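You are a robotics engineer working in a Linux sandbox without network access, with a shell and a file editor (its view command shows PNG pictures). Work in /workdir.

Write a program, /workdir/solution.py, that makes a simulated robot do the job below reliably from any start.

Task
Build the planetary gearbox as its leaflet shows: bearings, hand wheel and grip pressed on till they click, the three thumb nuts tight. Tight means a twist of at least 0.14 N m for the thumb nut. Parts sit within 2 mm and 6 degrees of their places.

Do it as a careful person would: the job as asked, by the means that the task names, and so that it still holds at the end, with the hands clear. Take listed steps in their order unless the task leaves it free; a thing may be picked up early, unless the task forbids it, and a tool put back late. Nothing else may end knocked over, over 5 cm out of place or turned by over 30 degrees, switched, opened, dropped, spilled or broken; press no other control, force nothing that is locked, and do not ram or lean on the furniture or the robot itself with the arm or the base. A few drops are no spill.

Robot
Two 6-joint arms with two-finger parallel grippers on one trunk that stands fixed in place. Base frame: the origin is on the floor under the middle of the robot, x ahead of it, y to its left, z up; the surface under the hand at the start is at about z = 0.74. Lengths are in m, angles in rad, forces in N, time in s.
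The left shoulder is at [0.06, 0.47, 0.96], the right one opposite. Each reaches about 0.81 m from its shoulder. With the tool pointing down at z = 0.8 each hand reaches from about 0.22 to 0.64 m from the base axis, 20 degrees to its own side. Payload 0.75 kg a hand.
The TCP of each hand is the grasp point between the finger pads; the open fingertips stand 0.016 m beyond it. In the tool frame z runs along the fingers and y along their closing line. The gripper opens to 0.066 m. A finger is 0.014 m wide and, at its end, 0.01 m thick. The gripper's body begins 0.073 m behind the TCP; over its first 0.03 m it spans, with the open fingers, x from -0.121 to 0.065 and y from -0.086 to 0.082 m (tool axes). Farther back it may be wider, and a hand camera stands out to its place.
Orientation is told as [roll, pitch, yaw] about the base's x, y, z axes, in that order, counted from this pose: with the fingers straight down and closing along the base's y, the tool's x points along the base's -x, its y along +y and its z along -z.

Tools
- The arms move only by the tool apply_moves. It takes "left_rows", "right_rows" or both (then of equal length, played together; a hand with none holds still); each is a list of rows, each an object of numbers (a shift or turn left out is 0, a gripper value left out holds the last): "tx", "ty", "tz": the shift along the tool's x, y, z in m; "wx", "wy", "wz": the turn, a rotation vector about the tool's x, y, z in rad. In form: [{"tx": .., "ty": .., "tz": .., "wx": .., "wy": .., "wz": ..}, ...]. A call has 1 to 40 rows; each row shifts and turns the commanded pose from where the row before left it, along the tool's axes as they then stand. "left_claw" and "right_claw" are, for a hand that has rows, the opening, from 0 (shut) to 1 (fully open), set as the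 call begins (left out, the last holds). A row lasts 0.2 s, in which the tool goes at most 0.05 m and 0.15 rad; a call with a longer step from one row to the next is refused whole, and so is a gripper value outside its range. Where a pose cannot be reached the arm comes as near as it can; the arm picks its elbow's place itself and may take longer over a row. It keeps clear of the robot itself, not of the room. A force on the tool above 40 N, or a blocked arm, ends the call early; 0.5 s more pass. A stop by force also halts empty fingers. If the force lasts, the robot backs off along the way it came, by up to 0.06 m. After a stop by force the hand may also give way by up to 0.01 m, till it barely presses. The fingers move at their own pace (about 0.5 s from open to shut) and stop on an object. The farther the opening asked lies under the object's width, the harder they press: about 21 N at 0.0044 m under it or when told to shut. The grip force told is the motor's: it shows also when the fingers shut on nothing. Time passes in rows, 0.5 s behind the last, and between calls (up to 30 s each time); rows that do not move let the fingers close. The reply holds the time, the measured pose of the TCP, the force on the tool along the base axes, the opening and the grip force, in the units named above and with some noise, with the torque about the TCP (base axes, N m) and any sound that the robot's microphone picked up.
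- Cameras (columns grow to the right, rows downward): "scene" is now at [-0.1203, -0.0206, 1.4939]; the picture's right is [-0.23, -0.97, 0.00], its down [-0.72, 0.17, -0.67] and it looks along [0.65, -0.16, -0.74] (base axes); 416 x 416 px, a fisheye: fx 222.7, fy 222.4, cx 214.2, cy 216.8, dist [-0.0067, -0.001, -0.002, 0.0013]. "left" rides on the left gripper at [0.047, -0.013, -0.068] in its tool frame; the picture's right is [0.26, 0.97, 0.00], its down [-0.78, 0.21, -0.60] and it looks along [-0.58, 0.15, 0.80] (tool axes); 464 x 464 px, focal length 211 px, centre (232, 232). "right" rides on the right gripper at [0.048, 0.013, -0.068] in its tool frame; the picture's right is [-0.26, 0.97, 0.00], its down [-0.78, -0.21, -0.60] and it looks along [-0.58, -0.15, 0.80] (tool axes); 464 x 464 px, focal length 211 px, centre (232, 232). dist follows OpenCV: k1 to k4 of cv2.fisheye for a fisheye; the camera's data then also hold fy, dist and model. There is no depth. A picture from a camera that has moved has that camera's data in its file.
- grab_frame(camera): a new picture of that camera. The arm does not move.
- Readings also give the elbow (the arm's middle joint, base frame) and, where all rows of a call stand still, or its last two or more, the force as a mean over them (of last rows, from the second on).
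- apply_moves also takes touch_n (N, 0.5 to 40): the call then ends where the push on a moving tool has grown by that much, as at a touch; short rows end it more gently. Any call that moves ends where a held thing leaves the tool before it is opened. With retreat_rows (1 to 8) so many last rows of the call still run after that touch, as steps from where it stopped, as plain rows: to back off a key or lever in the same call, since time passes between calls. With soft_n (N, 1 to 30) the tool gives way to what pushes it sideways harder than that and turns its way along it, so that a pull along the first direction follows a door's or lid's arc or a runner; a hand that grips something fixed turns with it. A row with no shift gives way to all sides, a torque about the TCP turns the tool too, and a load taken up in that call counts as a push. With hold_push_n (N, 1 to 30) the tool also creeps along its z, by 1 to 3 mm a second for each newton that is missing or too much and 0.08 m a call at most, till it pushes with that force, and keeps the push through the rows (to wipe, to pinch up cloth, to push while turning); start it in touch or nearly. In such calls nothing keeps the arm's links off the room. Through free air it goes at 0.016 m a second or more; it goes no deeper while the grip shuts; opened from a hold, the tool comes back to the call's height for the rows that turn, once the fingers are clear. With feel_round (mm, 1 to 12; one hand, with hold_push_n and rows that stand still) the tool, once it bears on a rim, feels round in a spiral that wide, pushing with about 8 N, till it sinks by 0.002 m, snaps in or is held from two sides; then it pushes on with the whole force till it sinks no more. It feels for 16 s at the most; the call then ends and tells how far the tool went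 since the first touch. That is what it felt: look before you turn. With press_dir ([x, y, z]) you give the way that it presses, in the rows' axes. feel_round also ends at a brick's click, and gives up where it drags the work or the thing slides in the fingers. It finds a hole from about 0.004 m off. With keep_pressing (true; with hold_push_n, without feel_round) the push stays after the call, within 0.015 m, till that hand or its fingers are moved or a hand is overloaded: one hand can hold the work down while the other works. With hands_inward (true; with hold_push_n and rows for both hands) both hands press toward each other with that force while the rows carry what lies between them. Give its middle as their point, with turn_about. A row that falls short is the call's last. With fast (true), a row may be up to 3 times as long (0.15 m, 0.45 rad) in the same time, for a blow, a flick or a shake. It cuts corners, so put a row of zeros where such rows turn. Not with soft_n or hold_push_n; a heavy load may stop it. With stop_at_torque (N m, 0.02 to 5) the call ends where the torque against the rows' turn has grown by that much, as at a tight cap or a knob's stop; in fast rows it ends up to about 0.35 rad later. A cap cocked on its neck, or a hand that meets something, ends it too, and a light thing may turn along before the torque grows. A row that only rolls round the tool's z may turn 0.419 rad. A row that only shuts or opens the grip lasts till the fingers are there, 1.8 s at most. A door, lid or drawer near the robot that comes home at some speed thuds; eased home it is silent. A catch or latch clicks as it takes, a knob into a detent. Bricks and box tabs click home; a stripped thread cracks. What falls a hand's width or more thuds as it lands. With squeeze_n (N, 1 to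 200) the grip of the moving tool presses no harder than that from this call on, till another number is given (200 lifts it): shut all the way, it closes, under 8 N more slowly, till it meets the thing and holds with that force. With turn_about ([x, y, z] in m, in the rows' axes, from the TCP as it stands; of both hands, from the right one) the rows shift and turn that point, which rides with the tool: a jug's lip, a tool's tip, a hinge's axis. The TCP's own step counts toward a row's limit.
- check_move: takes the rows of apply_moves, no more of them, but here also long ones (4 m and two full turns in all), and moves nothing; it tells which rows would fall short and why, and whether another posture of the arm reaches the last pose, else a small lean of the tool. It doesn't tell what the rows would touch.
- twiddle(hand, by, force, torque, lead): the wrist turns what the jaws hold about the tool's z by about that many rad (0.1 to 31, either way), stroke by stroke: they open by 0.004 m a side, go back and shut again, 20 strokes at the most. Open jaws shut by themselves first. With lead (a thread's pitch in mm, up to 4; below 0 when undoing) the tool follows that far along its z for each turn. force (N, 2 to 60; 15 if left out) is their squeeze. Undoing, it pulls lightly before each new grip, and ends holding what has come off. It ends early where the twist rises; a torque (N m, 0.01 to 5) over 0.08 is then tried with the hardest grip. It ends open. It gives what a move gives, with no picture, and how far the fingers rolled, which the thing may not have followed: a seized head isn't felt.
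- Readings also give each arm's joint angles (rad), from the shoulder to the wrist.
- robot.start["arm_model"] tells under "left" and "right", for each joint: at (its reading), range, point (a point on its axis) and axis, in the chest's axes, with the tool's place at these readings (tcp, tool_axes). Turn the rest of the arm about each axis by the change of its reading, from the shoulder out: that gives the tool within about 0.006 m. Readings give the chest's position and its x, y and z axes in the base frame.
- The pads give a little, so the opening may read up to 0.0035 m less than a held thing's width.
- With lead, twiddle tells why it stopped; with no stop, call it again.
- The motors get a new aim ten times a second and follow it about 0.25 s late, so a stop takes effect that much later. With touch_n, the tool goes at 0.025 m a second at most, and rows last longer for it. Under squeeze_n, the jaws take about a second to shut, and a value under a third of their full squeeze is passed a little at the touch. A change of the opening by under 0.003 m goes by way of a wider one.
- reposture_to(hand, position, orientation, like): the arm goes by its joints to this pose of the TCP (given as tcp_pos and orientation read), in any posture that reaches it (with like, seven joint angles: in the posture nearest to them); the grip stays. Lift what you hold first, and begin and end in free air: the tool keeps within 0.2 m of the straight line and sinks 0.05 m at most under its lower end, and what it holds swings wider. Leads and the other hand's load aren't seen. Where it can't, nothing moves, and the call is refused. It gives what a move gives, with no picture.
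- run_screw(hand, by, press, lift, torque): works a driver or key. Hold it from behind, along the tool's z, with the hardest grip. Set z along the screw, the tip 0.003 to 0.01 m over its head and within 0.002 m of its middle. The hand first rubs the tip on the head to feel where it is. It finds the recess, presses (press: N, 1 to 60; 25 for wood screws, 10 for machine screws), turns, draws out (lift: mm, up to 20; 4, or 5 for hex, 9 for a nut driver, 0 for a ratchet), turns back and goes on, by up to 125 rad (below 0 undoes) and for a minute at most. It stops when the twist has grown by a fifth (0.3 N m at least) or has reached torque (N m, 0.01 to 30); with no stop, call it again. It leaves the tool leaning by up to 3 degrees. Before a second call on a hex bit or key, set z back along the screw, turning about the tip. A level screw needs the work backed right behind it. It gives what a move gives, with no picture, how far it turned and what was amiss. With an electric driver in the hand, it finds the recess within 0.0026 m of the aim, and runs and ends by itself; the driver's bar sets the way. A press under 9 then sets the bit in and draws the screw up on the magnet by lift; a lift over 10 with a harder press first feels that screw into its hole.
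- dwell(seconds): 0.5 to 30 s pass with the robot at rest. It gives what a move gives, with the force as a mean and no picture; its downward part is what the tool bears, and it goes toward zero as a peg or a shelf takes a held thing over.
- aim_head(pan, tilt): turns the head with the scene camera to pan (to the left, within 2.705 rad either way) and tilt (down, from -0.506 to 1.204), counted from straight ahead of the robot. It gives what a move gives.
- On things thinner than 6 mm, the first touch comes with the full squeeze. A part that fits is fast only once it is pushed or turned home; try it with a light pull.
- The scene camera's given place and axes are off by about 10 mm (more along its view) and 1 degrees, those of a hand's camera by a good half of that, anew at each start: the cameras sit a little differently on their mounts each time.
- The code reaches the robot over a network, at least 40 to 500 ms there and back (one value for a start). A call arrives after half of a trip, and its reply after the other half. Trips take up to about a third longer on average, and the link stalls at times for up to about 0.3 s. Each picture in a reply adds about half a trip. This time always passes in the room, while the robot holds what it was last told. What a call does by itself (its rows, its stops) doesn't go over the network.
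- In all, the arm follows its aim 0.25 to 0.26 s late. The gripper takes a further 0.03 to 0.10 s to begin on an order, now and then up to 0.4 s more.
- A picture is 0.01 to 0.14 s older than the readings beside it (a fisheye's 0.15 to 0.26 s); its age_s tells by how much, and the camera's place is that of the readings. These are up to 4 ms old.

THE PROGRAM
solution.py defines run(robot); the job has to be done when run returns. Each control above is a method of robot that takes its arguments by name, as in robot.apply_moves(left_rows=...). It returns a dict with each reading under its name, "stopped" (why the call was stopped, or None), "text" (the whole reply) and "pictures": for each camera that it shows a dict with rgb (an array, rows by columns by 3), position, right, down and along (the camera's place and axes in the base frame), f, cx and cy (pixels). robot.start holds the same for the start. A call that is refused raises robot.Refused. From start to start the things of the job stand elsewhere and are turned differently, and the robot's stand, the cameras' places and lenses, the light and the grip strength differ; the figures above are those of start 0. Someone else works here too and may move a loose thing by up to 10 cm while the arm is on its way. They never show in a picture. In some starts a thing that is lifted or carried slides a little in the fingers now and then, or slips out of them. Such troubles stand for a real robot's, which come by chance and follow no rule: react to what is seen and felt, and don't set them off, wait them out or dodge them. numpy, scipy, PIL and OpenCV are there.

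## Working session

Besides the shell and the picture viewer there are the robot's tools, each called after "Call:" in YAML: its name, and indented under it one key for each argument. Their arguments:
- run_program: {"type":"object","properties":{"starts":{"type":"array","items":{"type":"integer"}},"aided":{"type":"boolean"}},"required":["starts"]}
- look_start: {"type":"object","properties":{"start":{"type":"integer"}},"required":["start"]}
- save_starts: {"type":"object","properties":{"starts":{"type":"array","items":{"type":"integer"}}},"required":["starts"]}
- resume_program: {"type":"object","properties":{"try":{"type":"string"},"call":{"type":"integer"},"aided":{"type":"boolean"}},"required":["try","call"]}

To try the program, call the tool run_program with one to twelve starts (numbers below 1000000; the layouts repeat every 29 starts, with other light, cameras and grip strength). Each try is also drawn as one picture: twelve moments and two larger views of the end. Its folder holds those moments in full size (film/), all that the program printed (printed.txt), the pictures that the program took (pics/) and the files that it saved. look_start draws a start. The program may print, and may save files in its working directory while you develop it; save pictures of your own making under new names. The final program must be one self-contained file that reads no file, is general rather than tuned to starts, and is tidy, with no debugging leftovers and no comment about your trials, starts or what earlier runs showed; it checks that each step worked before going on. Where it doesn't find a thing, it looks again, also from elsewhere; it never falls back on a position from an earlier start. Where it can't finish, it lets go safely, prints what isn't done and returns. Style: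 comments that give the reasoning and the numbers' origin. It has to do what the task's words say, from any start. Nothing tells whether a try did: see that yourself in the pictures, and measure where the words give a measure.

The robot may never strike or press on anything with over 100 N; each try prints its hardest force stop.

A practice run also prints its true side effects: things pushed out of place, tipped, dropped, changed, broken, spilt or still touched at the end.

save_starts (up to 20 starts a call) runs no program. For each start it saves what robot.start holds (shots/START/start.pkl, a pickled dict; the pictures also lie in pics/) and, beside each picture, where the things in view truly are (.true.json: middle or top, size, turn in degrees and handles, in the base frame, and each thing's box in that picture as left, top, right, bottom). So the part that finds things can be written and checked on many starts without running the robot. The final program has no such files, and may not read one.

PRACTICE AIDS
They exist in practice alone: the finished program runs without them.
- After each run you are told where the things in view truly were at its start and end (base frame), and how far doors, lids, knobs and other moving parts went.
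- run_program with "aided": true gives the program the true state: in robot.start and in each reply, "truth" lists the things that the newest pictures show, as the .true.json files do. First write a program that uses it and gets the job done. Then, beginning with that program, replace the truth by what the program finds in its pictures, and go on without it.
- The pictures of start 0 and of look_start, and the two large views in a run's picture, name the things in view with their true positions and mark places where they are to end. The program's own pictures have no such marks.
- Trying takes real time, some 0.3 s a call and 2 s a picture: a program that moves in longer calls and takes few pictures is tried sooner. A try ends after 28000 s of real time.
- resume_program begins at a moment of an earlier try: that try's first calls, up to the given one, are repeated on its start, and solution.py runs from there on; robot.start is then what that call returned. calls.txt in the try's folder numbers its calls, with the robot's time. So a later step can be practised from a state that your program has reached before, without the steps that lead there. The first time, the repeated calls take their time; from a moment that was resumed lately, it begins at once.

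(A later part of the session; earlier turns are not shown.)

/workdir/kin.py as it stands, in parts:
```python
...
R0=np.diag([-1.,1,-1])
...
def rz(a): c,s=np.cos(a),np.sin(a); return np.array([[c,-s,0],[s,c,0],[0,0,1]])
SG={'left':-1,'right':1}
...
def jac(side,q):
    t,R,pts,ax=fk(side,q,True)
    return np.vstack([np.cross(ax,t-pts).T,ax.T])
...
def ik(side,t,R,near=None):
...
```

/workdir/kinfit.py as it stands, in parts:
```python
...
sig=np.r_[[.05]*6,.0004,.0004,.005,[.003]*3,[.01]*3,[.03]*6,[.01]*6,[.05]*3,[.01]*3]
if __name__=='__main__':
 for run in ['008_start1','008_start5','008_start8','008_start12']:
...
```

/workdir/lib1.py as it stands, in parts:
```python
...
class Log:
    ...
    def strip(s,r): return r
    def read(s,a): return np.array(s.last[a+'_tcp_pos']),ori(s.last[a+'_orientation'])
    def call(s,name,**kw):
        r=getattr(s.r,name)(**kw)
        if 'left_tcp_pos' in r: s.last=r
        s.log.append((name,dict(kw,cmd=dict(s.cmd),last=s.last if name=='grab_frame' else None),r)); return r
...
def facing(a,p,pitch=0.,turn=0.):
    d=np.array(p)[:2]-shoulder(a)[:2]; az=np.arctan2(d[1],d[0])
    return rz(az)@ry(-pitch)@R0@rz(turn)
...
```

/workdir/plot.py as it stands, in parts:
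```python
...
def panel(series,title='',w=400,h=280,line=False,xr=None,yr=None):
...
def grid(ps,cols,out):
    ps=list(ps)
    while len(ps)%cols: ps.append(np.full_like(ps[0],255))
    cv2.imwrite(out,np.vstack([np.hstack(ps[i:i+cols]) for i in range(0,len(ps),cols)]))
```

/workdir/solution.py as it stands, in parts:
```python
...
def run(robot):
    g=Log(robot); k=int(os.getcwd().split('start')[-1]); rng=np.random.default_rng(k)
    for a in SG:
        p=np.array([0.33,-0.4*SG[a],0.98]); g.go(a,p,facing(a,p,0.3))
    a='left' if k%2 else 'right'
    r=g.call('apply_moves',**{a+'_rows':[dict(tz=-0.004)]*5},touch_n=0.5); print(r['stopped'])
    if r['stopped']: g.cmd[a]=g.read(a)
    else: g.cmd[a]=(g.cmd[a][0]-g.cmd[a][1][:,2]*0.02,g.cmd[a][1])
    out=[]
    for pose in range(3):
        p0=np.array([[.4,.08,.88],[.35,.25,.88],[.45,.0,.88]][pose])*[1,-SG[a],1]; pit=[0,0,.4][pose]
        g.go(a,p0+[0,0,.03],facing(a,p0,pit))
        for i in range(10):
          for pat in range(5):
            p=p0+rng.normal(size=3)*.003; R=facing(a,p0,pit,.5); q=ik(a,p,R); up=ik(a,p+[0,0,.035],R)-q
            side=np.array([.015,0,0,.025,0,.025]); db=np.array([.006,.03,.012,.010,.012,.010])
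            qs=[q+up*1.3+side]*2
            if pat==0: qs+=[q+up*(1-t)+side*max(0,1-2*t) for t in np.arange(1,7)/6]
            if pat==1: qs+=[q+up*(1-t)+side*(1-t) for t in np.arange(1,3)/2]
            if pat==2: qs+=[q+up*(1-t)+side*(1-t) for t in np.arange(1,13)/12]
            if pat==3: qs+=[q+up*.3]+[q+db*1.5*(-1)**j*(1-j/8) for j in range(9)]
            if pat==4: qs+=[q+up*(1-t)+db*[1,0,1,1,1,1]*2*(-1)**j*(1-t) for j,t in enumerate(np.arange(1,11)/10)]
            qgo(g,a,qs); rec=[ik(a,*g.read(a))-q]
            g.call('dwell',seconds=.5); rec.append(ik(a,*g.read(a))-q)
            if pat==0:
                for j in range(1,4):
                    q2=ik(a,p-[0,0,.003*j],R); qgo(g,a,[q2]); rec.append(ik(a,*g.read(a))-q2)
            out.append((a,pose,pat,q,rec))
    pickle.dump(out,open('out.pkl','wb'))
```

Call:
run_program:
  starts: [1,8]
  aided: true

```text
start 1: the program crashed; ended at 8 s after 5 calls; force stops 0; side effects: none; picture: runs/009_start1/film.png
truly, at the start (base frame, m): gearbox base middle [0.348, 0.022, 0.778], turned 83.0 degrees; sun gear middle [0.312, 0.276, 0.782], turned -4.0 degrees; planet gear middle [0.284, -0.167, 0.755], turned -148.0 degrees; planet gear middle [0.448, -0.361, 0.751], turned -63.0 degrees; planet gear middle [0.373, -0.351, 0.753], turned 96.0 degrees; ring gear middle [0.532, 0.245, 0.755], turned -157.0 degrees; three-armed carrier middle [0.514, -0.093, 0.753], turned 78.0 degrees; spacer middle [0.349, -0.252, 0.756], turned 152.0 degrees; spacer middle [0.555, 0.068, 0.756], turned -107.0 degrees; spacer middle [0.339, -0.188, 0.756], turned -73.0 degrees; ball bearing middle [0.41, -0.12, 0.758], turned -90.0 degrees; ball bearing middle [0.41, -0.176, 0.758], turned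 -90.0 degrees; ball bearing middle [0.41, -0.232, 0.758], turned -90.0 degrees; ball bearing middle [0.41, -0.288, 0.758], turned -90.0 degrees; thumb nut middle [0.548, 0.008, 0.755], turned 84.0 degrees; thumb nut middle [0.283, 0.35, 0.755], turned -92.0 degrees
truly, at the end (base frame, m): gearbox base middle [0.348, 0.022, 0.778], turned 83.0 degrees; sun gear middle [0.312, 0.276, 0.782], turned -4.0 degrees; planet gear middle [0.284, -0.167, 0.755], turned -148.0 degrees; planet gear middle [0.448, -0.361, 0.751], turned -63.0 degrees; planet gear middle [0.373, -0.351, 0.753], turned 96.0 degrees; ring gear middle [0.532, 0.245, 0.755], turned -157.0 degrees; three-armed carrier middle [0.514, -0.093, 0.753], turned 78.0 degrees; spacer middle [0.349, -0.252, 0.756], turned 152.0 degrees; spacer middle [0.555, 0.068, 0.756], turned -107.0 degrees; spacer middle [0.339, -0.188, 0.756], turned -73.0 degrees; spacer middle [0.514, -0.361, 0.748], turned 99.0 degrees; ball bearing middle [0.41, -0.12, 0.758], turned -90.0 degrees; ball bearing middle [0.41, -0.176, 0.758], turned -90.0 degrees; ball bearing middle [0.41, -0.232, 0.758], turned -90.0 degrees; ball bearing middle [0.41, -0.288, 0.758], turned -90.0 degrees; thumb nut middle [0.283, 0.35, 0.755], turned -92.0 degrees
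stopped in row 2 (left hand): the force on the tool changed by as much as was asked; the commanded pose now lies on the row's line, as far along as the tool got
Traceback (most recent call last):
  File "solution.py", line 26, in run
    qgo(g,a,qs); rec=[ik(a,*g.read(a))-q]
    ~~~^^^^^^^^
  File "/workdir/lib1.py", line 41, in qgo
    def qgo(g,a,qs,**kw): return g.call('apply_moves',**{a+'_rows':qrows(g,a,qs)},**kw)
                                 ~~~~~~^^^^^^^^^^^^^^^^^^^^^^^^^^^^^^^^^^^^^^^^^^^^^^^^
  File "/workdir/lib1.py", line 10, in call
    r=getattr(s.r,name)(**kw)
Refused: row 1 steps farther than a row can; nothing moved

start 8: the program crashed; ended at 8 s after 5 calls; force stops 0; side effects: none; picture: runs/009_start8/film.png
truly, at the start (base frame, m): gearbox base middle [0.394, -0.003, 0.778], turned -90.0 degrees; sun gear middle [0.335, 0.123, 0.782], turned -4.0 degrees; planet gear middle [0.45, -0.366, 0.752], turned -5.0 degrees; planet gear middle [0.33, -0.366, 0.752], turned 30.0 degrees; planet gear middle [0.553, -0.309, 0.755], turned -11.0 degrees; ring gear middle [0.547, 0.204, 0.755], turned -78.0 degrees; three-armed carrier middle [0.568, -0.056, 0.753], turned -171.0 degrees; spacer middle [0.265, -0.225, 0.748], turned 12.0 degrees; spacer middle [0.404, -0.345, 0.756], turned -28.0 degrees; spacer middle [0.308, -0.309, 0.756], turned 111.0 degrees; spacer middle [0.263, -0.281, 0.748], turned 108.0 degrees; ball bearing middle [0.42, -0.128, 0.758], turned -90.0 degrees; ball bearing middle [0.42, -0.184, 0.758], turned -90.0 degrees; ball bearing middle [0.42, -0.24, 0.758], turned -90.0 degrees; ball bearing middle [0.421, -0.296, 0.758], turned -90.0 degrees; thumb nut middle [0.27, 0.205, 0.747], turned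 -95.0 degrees
truly, at the end (base frame, m): gearbox base middle [0.394, -0.003, 0.778], turned -90.0 degrees; sun gear middle [0.335, 0.123, 0.782], turned -4.0 degrees; planet gear middle [0.45, -0.366, 0.752], turned -5.0 degrees; planet gear middle [0.33, -0.366, 0.752], turned 30.0 degrees; planet gear middle [0.553, -0.309, 0.755], turned -11.0 degrees; ring gear middle [0.547, 0.204, 0.755], turned -78.0 degrees; three-armed carrier middle [0.568, -0.056, 0.753], turned -171.0 degrees; spacer middle [0.265, -0.225, 0.748], turned 12.0 degrees; ball bearing middle [0.42, -0.128, 0.758], turned -90.0 degrees; ball bearing middle [0.42, -0.184, 0.758], turned -90.0 degrees; ball bearing middle [0.42, -0.24, 0.758], turned -90.0 degrees; thumb nut middle [0.27, 0.205, 0.747], turned -95.0 degrees; thumb nut middle [0.271, 0.042, 0.747], turned 11.0 degrees; hand wheel middle [0.358, 0.354, 0.758], turned -22.0 degrees; crank grip middle [0.544, -0.223, 0.76], turned 162.0 degrees; gearbox kit board middle [0.449, -0.003, 0.749], turned -90.0 degrees
stopped in row 2 (right hand): the force on the tool changed by as much as was asked; the commanded pose now lies on the row's line, as far along as the tool got
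Traceback (most recent call last):
  File "solution.py", line 26, in run
    qgo(g,a,qs); rec=[ik(a,*g.read(a))-q]
    ~~~^^^^^^^^
  File "/workdir/lib1.py", line 41, in qgo
    def qgo(g,a,qs,**kw): return g.call('apply_moves',**{a+'_rows':qrows(g,a,qs)},**kw)
                                 ~~~~~~^^^^^^^^^^^^^^^^^^^^^^^^^^^^^^^^^^^^^^^^^^^^^^^^
  File "/workdir/lib1.py", line 10, in call
    r=getattr(s.r,name)(**kw)
Refused: row 1 steps farther than a row can; nothing moved
```

```bash
cd /workdir && cat > an3.py <<'E'
from lib1 import *
np.set_printoptions(precision=1,suppress=True,linewidth=200,formatter={'float':'{:5.1f}'.format})
for k in (1,8):
    out=pickle.load(open(f'runs/009_start{k}/out.pkl','rb'))
    for pose in range(3):
        for pat in range(5):
            S=[o for o in out if o[1]==pose and o[2]==pat]; a=S[0][0]; J=jac(a,S[0][3])[:3]; J=rz(-SG[a]*S[0][3][0])@J
            E=np.array([o[4] for o in S])*1e3
            for j in ([0,1,4] if pat==0 else [1]):
                print(k,pose,pat,j,'mean',E[:,j].mean(0),'std',E[:,j].std(0),'rad/tan/z',(E[:,j]@J.T).std(0), 'drift',((E[:,j]-E[:,0])@J.T).mean(0))
E
python3 an3.py
```

```text
Traceback (most recent call last):
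  File "/workdir/an3.py", line 4, in <module>
    out=pickle.load(open(f'runs/009_start{k}/out.pkl','rb'))
                    ~~~~^^^^^^^^^^^^^^^^^^^^^^^^^^^^^^^^^^^
FileNotFoundError: [Errno 2] No such file or directory: 'runs/009_start1/out.pkl'
```

```bash
cd /workdir; python3 - <<'E'
s=open('/workdir/solution.py').read()
s=s.replace("qs=[q+up*1.3+side]*2","qs=[(ik(a,*g.cmd[a])+q+up*1.3+side)/2,q+up*1.3+side]").replace("facing(a,p0,pit))\n","facing(a,p0,pit,.5))\n")
i=s.index("    r=g.call('apply_moves'");j=s.index("    out=[]")
s=s[:i]+s[j:]
s=s.replace("    for a in SG:\n","    for a in SG:\n        g.cmd[a]=(g.cmd[a][0],R0)\n",1)
open('/workdir/solution.py','w').write(s)
E
sed -i 's/009_start/010_start/' an3.py
```

```text
(no output)
```

Call:
run_program:
  starts: [1,8]
  aided: true

```text
start 1: the program crashed; ended at 19 s after 13 calls; force stops 0; side effects: none; picture: runs/010_start1/film.png
truly, at the start (base frame, m): gearbox base middle [0.348, 0.022, 0.778], turned 83.0 degrees; sun gear middle [0.312, 0.276, 0.782], turned -4.0 degrees; planet gear middle [0.284, -0.167, 0.755], turned -148.0 degrees; planet gear middle [0.448, -0.361, 0.751], turned -63.0 degrees; planet gear middle [0.373, -0.351, 0.753], turned 96.0 degrees; ring gear middle [0.532, 0.245, 0.755], turned -157.0 degrees; three-armed carrier middle [0.514, -0.093, 0.753], turned 78.0 degrees; spacer middle [0.349, -0.252, 0.756], turned 152.0 degrees; spacer middle [0.555, 0.068, 0.756], turned -107.0 degrees; spacer middle [0.339, -0.188, 0.756], turned -73.0 degrees; ball bearing middle [0.41, -0.12, 0.758], turned -90.0 degrees; ball bearing middle [0.41, -0.176, 0.758], turned -90.0 degrees; ball bearing middle [0.41, -0.232, 0.758], turned -90.0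 degrees; ball bearing middle [0.41, -0.288, 0.758], turned -90.0 degrees; thumb nut middle [0.548, 0.008, 0.755], turned 84.0 degrees; thumb nut middle [0.283, 0.35, 0.755], turned -92.0 degrees
truly, at the end (base frame, m): gearbox base middle [0.348, 0.022, 0.778], turned 83.0 degrees; sun gear middle [0.312, 0.276, 0.782], turned -4.0 degrees; planet gear middle [0.284, -0.167, 0.755], turned -148.0 degrees; planet gear middle [0.448, -0.361, 0.751], turned -63.0 degrees; planet gear middle [0.373, -0.351, 0.753], turned 96.0 degrees; ring gear middle [0.532, 0.245, 0.755], turned -157.0 degrees; three-armed carrier middle [0.514, -0.093, 0.753], turned 78.0 degrees; spacer middle [0.349, -0.252, 0.756], turned 152.0 degrees; spacer middle [0.555, 0.068, 0.756], turned -107.0 degrees; spacer middle [0.339, -0.188, 0.756], turned -73.0 degrees; spacer middle [0.514, -0.361, 0.748], turned 99.0 degrees; ball bearing middle [0.41, -0.12, 0.758], turned -90.0 degrees; ball bearing middle [0.41, -0.176, 0.758], turned -90.0 degrees; ball bearing middle [0.41, -0.232, 0.758], turned -90.0 degrees; ball bearing middle [0.41, -0.288, 0.758], turned -90.0 degrees; thumb nut middle [0.283, 0.35, 0.755], turned -92.0 degrees
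Traceback (most recent call last):
  File "solution.py", line 24, in run
    qgo(g,a,qs); rec=[ik(a,*g.read(a))-q]
    ~~~^^^^^^^^
  File "/workdir/lib1.py", line 41, in qgo
    def qgo(g,a,qs,**kw): return g.call('apply_moves',**{a+'_rows':qrows(g,a,qs)},**kw)
                                 ~~~~~~^^^^^^^^^^^^^^^^^^^^^^^^^^^^^^^^^^^^^^^^^^^^^^^^
  File "/workdir/lib1.py", line 10, in call
    r=getattr(s.r,name)(**kw)
Refused: row 5 steps farther than a row can; nothing moved

start 8: the program crashed; ended at 20 s after 13 calls; force stops 0; side effects: none; picture: runs/010_start8/film.png
truly, at the start (base frame, m): gearbox base middle [0.394, -0.003, 0.778], turned -90.0 degrees; sun gear middle [0.335, 0.123, 0.782], turned -4.0 degrees; planet gear middle [0.45, -0.366, 0.752], turned -5.0 degrees; planet gear middle [0.33, -0.366, 0.752], turned 30.0 degrees; planet gear middle [0.553, -0.309, 0.755], turned -11.0 degrees; ring gear middle [0.547, 0.204, 0.755], turned -78.0 degrees; three-armed carrier middle [0.568, -0.056, 0.753], turned -171.0 degrees; spacer middle [0.265, -0.225, 0.748], turned 12.0 degrees; spacer middle [0.404, -0.345, 0.756], turned -28.0 degrees; spacer middle [0.308, -0.309, 0.756], turned 111.0 degrees; spacer middle [0.263, -0.281, 0.748], turned 108.0 degrees; ball bearing middle [0.42, -0.128, 0.758], turned -90.0 degrees; ball bearing middle [0.42, -0.184, 0.758], turned -90.0 degrees; ball bearing middle [0.42, -0.24, 0.758], turned -90.0 degrees; ball bearing middle [0.421, -0.296, 0.758], turned -90.0 degrees; thumb nut middle [0.27, 0.205, 0.747], turned -95.0 degrees
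truly, at the end (base frame, m): gearbox base middle [0.394, -0.003, 0.778], turned -90.0 degrees; sun gear middle [0.335, 0.123, 0.782], turned -4.0 degrees; planet gear middle [0.45, -0.366, 0.752], turned -5.0 degrees; planet gear middle [0.33, -0.366, 0.752], turned 30.0 degrees; planet gear middle [0.553, -0.309, 0.755], turned -11.0 degrees; ring gear middle [0.547, 0.204, 0.755], turned -78.0 degrees; three-armed carrier middle [0.568, -0.056, 0.753], turned -171.0 degrees; spacer middle [0.265, -0.225, 0.748], turned 12.0 degrees; ball bearing middle [0.42, -0.128, 0.758], turned -90.0 degrees; ball bearing middle [0.42, -0.184, 0.758], turned -90.0 degrees; ball bearing middle [0.42, -0.24, 0.758], turned -90.0 degrees; thumb nut middle [0.27, 0.205, 0.747], turned -95.0 degrees; thumb nut middle [0.271, 0.042, 0.747], turned 11.0 degrees; hand wheel middle [0.358, 0.354, 0.758], turned -22.0 degrees; gearbox kit board middle [0.449, -0.003, 0.749], turned -90.0 degrees; gearbox leaflet middle [0.753, -0.079, 0.873], turned -88.0 degrees
Traceback (most recent call last):
  File "solution.py", line 24, in run
    qgo(g,a,qs); rec=[ik(a,*g.read(a))-q]
    ~~~^^^^^^^^
  File "/workdir/lib1.py", line 41, in qgo
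    def qgo(g,a,qs,**kw): return g.call('apply_moves',**{a+'_rows':qrows(g,a,qs)},**kw)
                                 ~~~~~~^^^^^^^^^^^^^^^^^^^^^^^^^^^^^^^^^^^^^^^^^^^^^^^^
  File "/workdir/lib1.py", line 10, in call
    r=getattr(s.r,name)(**kw)
Refused: row 5 steps farther than a row can; nothing moved
```

```bash
cd /workdir && python3 an3.py
```

```text
Traceback (most recent call last):
  File "/workdir/an3.py", line 4, in <module>
    out=pickle.load(open(f'runs/010_start{k}/out.pkl','rb'))
                    ~~~~^^^^^^^^^^^^^^^^^^^^^^^^^^^^^^^^^^^
FileNotFoundError: [Errno 2] No such file or directory: 'runs/010_start1/out.pkl'
```

```bash
cd /workdir && cat > mock0.py <<'E'
import pickle,sys,runpy,os,numpy as np
from kin import *
class Refused(Exception): pass
class Mock:
    Refused=Refused
    def __init__(s,k):
        s.start=pickle.load(open(f'/workdir/shots/{k}/start.pkl','rb')); s.t=0
        import json; s.start['truth']=json.load(open(f'/workdir/shots/{k}/pics/000_scene.true.json'))['things']
        s.X={a:[np.array(s.start[a+'_tcp_pos']),R0] for a in SG}; s.n=0
    def rep(s):
        r=dict(s.start); r['time']=s.t; s.n+=1
        for a in SG:
            r[a+'_tcp_pos']=list(s.X[a][0]); r[a+'_orientation']=list(Rot.from_matrix(s.X[a][1]@R0).as_euler('xyz'))
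        return r
    def apply_moves(s,**k):
        for a in SG:
            rows=k.get(a+'_rows',[]); assert len(rows)<=40
            for r in rows:
                t=np.array([r.get(x,0) for x in('tx','ty','tz')]); w=np.array([r.get(x,0) for x in('wx','wy','wz')]); m=3 if k.get('fast') else 1
                assert np.linalg.norm(t)<=.05*m and (np.linalg.norm(w)<=.15*m or (not t.any() and not w[:2].any() and abs(w[2])<.419)),(t,w)
                p,R=s.X[a]; s.X[a]=[p+R@t,R@Rot.from_rotvec(w).as_matrix()]; s.t+=.2
                assert ik(a,*s.X[a]) is not None,s.X[a]
        s.t+=.7; return s.rep()
    def __getattr__(s,n):
        def f(**k): s.t+=k.get('seconds',.5); return s.rep()
        return f
if __name__=='__main__':
    k=sys.argv[1]; os.makedirs(f'/tmp/m_start{k}',exist_ok=True); os.chdir(f'/tmp/m_start{k}'); m=Mock(int(k))
    runpy.run_path('/workdir/solution.py')['run'](m); print('mock ok',m.t,m.n)
E
sed -i 's/db=np.array(\[.006,.03,.012,.010,.012,.010\])/db=np.array([.005,.02,-.010,.008,.010,.008])/' solution.py; python3 mock0.py 1; python3 mock0.py 8; sed -i 's/010_start/011_start/' an3.py
```

```text
mock ok 572.0999999999955 395
mock ok 571.4999999999955 395
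```

Call:
run_program:
  starts: [1,8]
  aided: true

```text
start 1: the program ran to its end; ended at 623 s after 395 calls; force stops 0; side effects: none; picture: runs/011_start1/film.png
truly, at the start (base frame, m): gearbox base middle [0.348, 0.022, 0.778], turned 83.0 degrees; sun gear middle [0.312, 0.276, 0.782], turned -4.0 degrees; planet gear middle [0.284, -0.167, 0.755], turned -148.0 degrees; planet gear middle [0.448, -0.361, 0.751], turned -63.0 degrees; planet gear middle [0.373, -0.351, 0.753], turned 96.0 degrees; ring gear middle [0.532, 0.245, 0.755], turned -157.0 degrees; three-armed carrier middle [0.514, -0.093, 0.753], turned 78.0 degrees; spacer middle [0.349, -0.252, 0.756], turned 152.0 degrees; spacer middle [0.555, 0.068, 0.756], turned -107.0 degrees; spacer middle [0.339, -0.188, 0.756], turned -73.0 degrees; ball bearing middle [0.41, -0.12, 0.758], turned -90.0 degrees; ball bearing middle [0.41, -0.176, 0.758], turned -90.0 degrees; ball bearing middle [0.41, -0.232, 0.758], turned -90.0 degrees; ball bearing middle [0.41, -0.288, 0.758], turned -90.0 degrees; thumb nut middle [0.548, 0.008, 0.755], turned 84.0 degrees; thumb nut middle [0.283, 0.35, 0.755], turned -92.0 degrees
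truly, at the end (base frame, m): gearbox base middle [0.348, 0.022, 0.778], turned 83.0 degrees; sun gear middle [0.312, 0.276, 0.782], turned -4.0 degrees; planet gear middle [0.284, -0.167, 0.755], turned -148.0 degrees; planet gear middle [0.448, -0.361, 0.751], turned -63.0 degrees; planet gear middle [0.373, -0.351, 0.753], turned 96.0 degrees; ring gear middle [0.532, 0.245, 0.755], turned -157.0 degrees; three-armed carrier middle [0.514, -0.093, 0.753], turned 78.0 degrees; spacer middle [0.349, -0.252, 0.756], turned 152.0 degrees; spacer middle [0.555, 0.068, 0.756], turned -107.0 degrees; spacer middle [0.339, -0.188, 0.756], turned -73.0 degrees; spacer middle [0.514, -0.361, 0.748], turned 99.0 degrees; ball bearing middle [0.41, -0.12, 0.758], turned -90.0 degrees; ball bearing middle [0.41, -0.176, 0.758], turned -90.0 degrees; ball bearing middle [0.41, -0.232, 0.758], turned -90.0 degrees; ball bearing middle [0.41, -0.288, 0.758], turned -90.0 degrees; thumb nut middle [0.283, 0.35, 0.755], turned -92.0 degrees

start 8: the program ran to its end; ended at 667 s after 395 calls; force stops 0; side effects: none; picture: runs/011_start8/film.png
truly, at the start (base frame, m): gearbox base middle [0.394, -0.003, 0.778], turned -90.0 degrees; sun gear middle [0.335, 0.123, 0.782], turned -4.0 degrees; planet gear middle [0.45, -0.366, 0.752], turned -5.0 degrees; planet gear middle [0.33, -0.366, 0.752], turned 30.0 degrees; planet gear middle [0.553, -0.309, 0.755], turned -11.0 degrees; ring gear middle [0.547, 0.204, 0.755], turned -78.0 degrees; three-armed carrier middle [0.568, -0.056, 0.753], turned -171.0 degrees; spacer middle [0.265, -0.225, 0.748], turned 12.0 degrees; spacer middle [0.404, -0.345, 0.756], turned -28.0 degrees; spacer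 middle [0.308, -0.309, 0.756], turned 111.0 degrees; spacer middle [0.263, -0.281, 0.748], turned 108.0 degrees; ball bearing middle [0.42, -0.128, 0.758], turned -90.0 degrees; ball bearing middle [0.42, -0.184, 0.758], turned -90.0 degrees; ball bearing middle [0.42, -0.24, 0.758], turned -90.0 degrees; ball bearing middle [0.421, -0.296, 0.758], turned -90.0 degrees; thumb nut middle [0.27, 0.205, 0.747], turned -95.0 degrees
truly, at the end (base frame, m): gearbox base middle [0.394, -0.003, 0.778], turned -90.0 degrees; sun gear middle [0.335, 0.123, 0.782], turned -4.0 degrees; planet gear middle [0.45, -0.366, 0.752], turned -5.0 degrees; planet gear middle [0.33, -0.366, 0.752], turned 30.0 degrees; planet gear middle [0.553, -0.309, 0.755], turned -11.0 degrees; ring gear middle [0.547, 0.204, 0.755], turned -78.0 degrees; three-armed carrier middle [0.568, -0.056, 0.753], turned -171.0 degrees; spacer middle [0.265, -0.225, 0.748], turned 12.0 degrees; ball bearing middle [0.42, -0.128, 0.758], turned -90.0 degrees; ball bearing middle [0.42, -0.184, 0.758], turned -90.0 degrees; ball bearing middle [0.42, -0.24, 0.758], turned -90.0 degrees; thumb nut middle [0.27, 0.205, 0.747], turned -95.0 degrees; thumb nut middle [0.501, 0.317, 0.755], turned 138.0 degrees; thumb nut middle [0.271, 0.042, 0.747], turned 11.0 degrees; hand wheel middle [0.358, 0.354, 0.758], turned -22.0 degrees; gearbox kit board middle [0.449, -0.003, 0.749], turned -90.0 degrees
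```

```bash
cd /workdir && python3 an3.py
```

```text
1 0 0 0 mean [ -0.0  -7.8  -5.7   4.2  12.9   0.2] std [  1.2   4.7   6.2   2.5   5.2   1.7] rad/tan/z [  0.5   0.6   1.2] drift [  0.0   0.0   0.0]
1 0 0 1 mean [ -0.2  -7.8  -3.6   4.3  11.3   0.0] std [  1.2   4.7   5.8   2.5   4.7   1.8] rad/tan/z [  0.5   0.5   1.5] drift [ -0.3   0.1  -0.6]
1 0 0 4 mean [ -0.7  -9.3  -5.5   4.4  13.5  -0.3] std [  1.0   3.5   6.8   2.3   5.7   1.1] rad/tan/z [  0.6   0.4   0.7] drift [ -0.1   0.3   0.7]
1 0 1 1 mean [  0.9  -0.4  -2.7   4.5   9.7   1.8] std [  1.5   4.9   5.9   3.7   3.8   1.6] rad/tan/z [  1.0   0.6   1.8] drift [ -0.2   0.4  -0.8]
1 0 2 1 mean [  0.1  -4.8  -4.2   5.6  11.1   0.9] std [  1.1   3.8   5.5   2.2   4.7   2.5] rad/tan/z [  0.6   0.4   1.7] drift [ -0.1   0.2  -0.5]
1 0 3 1 mean [ -1.3   5.4   1.3   1.5   8.8  -1.8] std [  1.0   5.2   5.4   2.0   3.7   1.2] rad/tan/z [  0.9   0.7   1.8] drift [  0.0   0.0   0.0]
1 0 4 1 mean [ -1.8  -3.7  -6.2   1.7  12.5  -1.0] std [  0.9   2.9   6.5   1.9   5.6   1.2] rad/tan/z [  0.6   0.2   1.3] drift [ -0.2  -0.0  -0.5]
1 1 0 0 mean [ -2.2 -14.6  -7.2  10.0  15.8  -5.0] std [  1.3   2.5   4.4   1.9   3.4   2.4] rad/tan/z [  0.9   0.3   0.6] drift [  0.0   0.0   0.0]
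1 1 0 1 mean [ -2.2 -13.8  -5.8   9.6  14.7  -4.9] std [  1.4   2.6   3.9   2.0   2.6   2.6] rad/tan/z [  0.8   0.3   0.7] drift [ -0.3   0.1  -0.6]
1 1 0 4 mean [ -2.8 -14.3  -7.3  10.0  15.4  -5.3] std [  1.5   1.1   2.8   2.1   2.6   2.4] rad/tan/z [  0.6   0.4   0.5] drift [  0.1   0.3  -0.1]
1 1 1 1 mean [ -0.3 -14.8  -4.8   9.4  13.9  -3.3] std [  2.5   3.5   4.5   2.9   4.2   4.7] rad/tan/z [  0.8   0.7   0.9] drift [ -0.2   0.3  -0.9]
1 1 2 1 mean [ -0.9 -13.4  -7.4  10.1  15.2  -4.1] std [  2.0   2.9   3.8   2.8   3.0   2.9] rad/tan/z [  0.7   0.5   0.5] drift [ -0.3   0.1  -0.5]
1 1 3 1 mean [ -2.5  -3.5  -0.8   6.0   9.5  -5.2] std [  1.3   3.1   3.8   1.3   3.2   1.4] rad/tan/z [  0.6   0.5   0.7] drift [ -0.1   0.0  -0.1]
1 1 4 1 mean [ -4.0 -13.7  -6.6   7.7  15.6  -6.5] std [  1.5   1.5   3.3   1.5   3.0   1.7] rad/tan/z [  0.6   0.4   0.4] drift [ -0.4  -0.1  -0.4]
1 2 0 0 mean [  0.2   5.1 -25.5   6.3  25.6  -1.0] std [  1.3   7.2   7.8   2.8   5.8   1.8] rad/tan/z [  0.6   0.7   2.4] drift [  0.0   0.0   0.0]
1 2 0 1 mean [  0.2   5.6 -24.6   6.1  24.9  -1.0] std [  1.1   7.0   7.7   2.3   5.5   1.6] rad/tan/z [  0.7   0.7   2.3] drift [ -0.2   0.1  -0.6]
1 2 0 4 mean [ -0.3   3.7 -25.1   6.4  25.3  -1.7] std [  1.5   5.3   8.4   3.3   6.3   2.3] rad/tan/z [  0.8   0.6   0.8] drift [  0.1   0.3   0.7]
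1 2 1 1 mean [  2.1   9.0 -22.2   4.5  22.2   3.1] std [  2.2   4.2   8.0   2.9   4.4   3.2] rad/tan/z [  1.1   1.1   2.0] drift [ -0.2   0.3  -0.7]
1 2 2 1 mean [  1.9   8.4 -26.9   6.3  26.9   1.2] std [  1.5   5.5   6.8   3.6   4.2   3.1] rad/tan/z [  0.8   0.7   2.4] drift [ -0.2   0.1  -0.6]
1 2 3 1 mean [  0.4  16.7 -16.5   1.3  20.3  -0.5] std [  1.9   5.2   7.5   2.2   4.5   3.6] rad/tan/z [  1.0   0.9   2.0] drift [  0.1   0.0   0.1]
1 2 4 1 mean [  0.1   8.3 -26.5   0.9  25.4   1.5] std [  2.0   4.5   6.8   2.0   4.0   3.6] rad/tan/z [  0.9   1.1   1.9] drift [ -0.2  -0.1  -0.5]
8 0 0 0 mean [  1.8  -2.3 -10.9   1.9  14.4  -0.2] std [  1.4   4.6   5.0   2.2   5.3   1.8] rad/tan/z [  0.4   0.5   2.1] drift [  0.0   0.0   0.0]
8 0 0 1 mean [  1.8  -1.7  -9.8   1.6  13.9   0.1] std [  1.6   4.4   4.0   2.2   4.0   2.0] rad/tan/z [  0.4   0.6   2.0] drift [ -0.3  -0.1  -0.6]
8 0 0 4 mean [  1.2  -7.1 -11.3   1.6  15.5  -0.4] std [  1.7   2.4   3.6   2.2   4.2   2.1] rad/tan/z [  0.3   0.7   0.6] drift [  0.3  -0.4   2.5]
8 0 1 1 mean [  0.6  -2.8  -6.6   3.9  11.8  -1.5] std [  1.6   3.9   7.7   1.2   5.5   2.4] rad/tan/z [  1.1   0.9   2.0] drift [ -0.1  -0.3  -0.7]
8 0 2 1 mean [  1.5  -3.0 -12.4   4.0  17.2   1.5] std [  1.3   3.8   3.9   3.6   3.3   2.6] rad/tan/z [  0.7   0.7   1.9] drift [ -0.2  -0.3  -0.5]
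8 0 3 1 mean [  0.8   4.8  -2.9  -0.7   8.0  -1.1] std [  1.1   2.5   3.0   1.0   3.4   2.1] rad/tan/z [  0.4   0.6   0.9] drift [ -0.1   0.0  -0.1]
8 0 4 1 mean [ -0.5  -1.9 -10.3  -1.2  13.9  -3.3] std [  0.5   4.2   3.8   1.8   3.5   1.5] rad/tan/z [  0.5   0.4   2.0] drift [ -0.2   0.0  -0.4]
8 1 0 0 mean [ -1.1 -14.2 -13.8   6.0  17.8  -2.4] std [  1.0   2.6   4.9   1.9   3.5   2.9] rad/tan/z [  1.1   0.4   0.7] drift [  0.0   0.0   0.0]
8 1 0 1 mean [ -1.4 -13.4 -13.0   6.1  17.1  -2.7] std [  0.9   3.0   5.4   1.5   4.5   2.8] rad/tan/z [  1.1   0.4   0.7] drift [ -0.2  -0.1  -0.5]
8 1 0 4 mean [ -2.1 -12.9 -14.5   6.3  17.2  -3.7] std [  0.7   2.5   4.6   1.7   3.3   2.7] rad/tan/z [  1.0   0.3   0.7] drift [  0.3  -0.3  -0.3]
8 1 1 1 mean [ -1.6 -12.4 -12.3   6.1  14.8  -4.5] std [  2.1   2.3   4.7   2.4   4.8   3.6] rad/tan/z [  0.9   0.7   1.3] drift [ -0.3  -0.2  -1.2]
8 1 2 1 mean [ -1.6 -13.4 -12.4   7.3  16.4  -5.2] std [  2.2   1.8   4.3   4.0   2.3   4.9] rad/tan/z [  1.2   0.6   0.5] drift [ -0.3  -0.0  -0.5]
8 1 3 1 mean [ -2.2  -1.4 -10.1   3.7  13.4  -6.6] std [  1.7   2.2   3.1   2.0   3.4   2.3] rad/tan/z [  0.6   0.5   0.7] drift [ -0.0  -0.0  -0.0]
8 1 4 1 mean [ -3.2 -10.9 -14.7   4.8  18.2  -6.8] std [  0.7   2.5   5.9   1.8   5.1   3.0] rad/tan/z [  1.0   0.3   0.7] drift [ -0.3  -0.0  -0.5]
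8 2 0 0 mean [ -4.5   5.3 -28.7   9.2  24.4  -8.7] std [  3.2   6.3   6.7   2.1   5.2   4.1] rad/tan/z [  0.7   1.8   2.5] drift [  0.0   0.0   0.0]
8 2 0 1 mean [ -4.7   5.4 -27.3   9.6  23.5  -9.2] std [  3.2   6.0   6.5   2.4   4.9   4.8] rad/tan/z [  0.6   1.7   2.4] drift [ -0.2  -0.1  -0.5]
8 2 0 4 mean [ -4.8  -0.2 -27.9   8.3  24.3  -8.2] std [  3.4   3.1   6.7   2.9   5.1   5.0] rad/tan/z [  0.8   1.8   0.8] drift [  0.3  -0.4   3.1]
8 2 1 1 mean [ -3.8   9.3 -29.6   8.5  25.6  -6.9] std [  3.7   4.2   6.3   2.1   4.8   5.2] rad/tan/z [  0.8   2.2   2.7] drift [ -0.2  -0.4  -0.7]
8 2 2 1 mean [ -5.3   3.7 -27.9  11.5  24.5  -8.1] std [  3.1   5.2   4.6   2.2   4.2   3.5] rad/tan/z [  0.7   1.7   3.5] drift [ -0.2  -0.2  -0.5]
8 2 3 1 mean [ -7.1  13.4 -19.7   6.8  20.0 -12.4] std [  3.7   2.4   3.7   2.4   2.5   4.5] rad/tan/z [  0.8   2.0   2.1] drift [  0.1  -0.0   0.1]
8 2 4 1 mean [ -7.0   5.5 -27.8   7.4  25.2 -12.1] std [  3.2   4.2   5.6   3.0   5.4   4.0] rad/tan/z [  0.8   1.6   3.5] drift [ -0.1   0.0  -0.6]
```

```bash
cd /workdir && cat > an4.py <<'E'
from lib1 import *
from plot import *
ps=[]
for k in (1,8):
    out=pickle.load(open(f'runs/011_start{k}/out.pkl','rb'))
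    X=np.array([np.kron(np.eye(2),rz(-SG[o[0]]*o[3][0]))@jac(o[0],o[3])@o[4][1] for o in out])*1e3; pat=np.array([o[2] for o in out]); i=np.arange(len(out))
    for j,n in enumerate(['rad','tan','z','roll','pitch','yaw']):
        ps.append(panel([(i[pat==p],X[pat==p,j]) for p in range(5)],f'{k} {n}',line=True,w=460,h=230))
grid(ps,3,'v/a.png')
E
python3 an4.py
```

```text
(no output)
```

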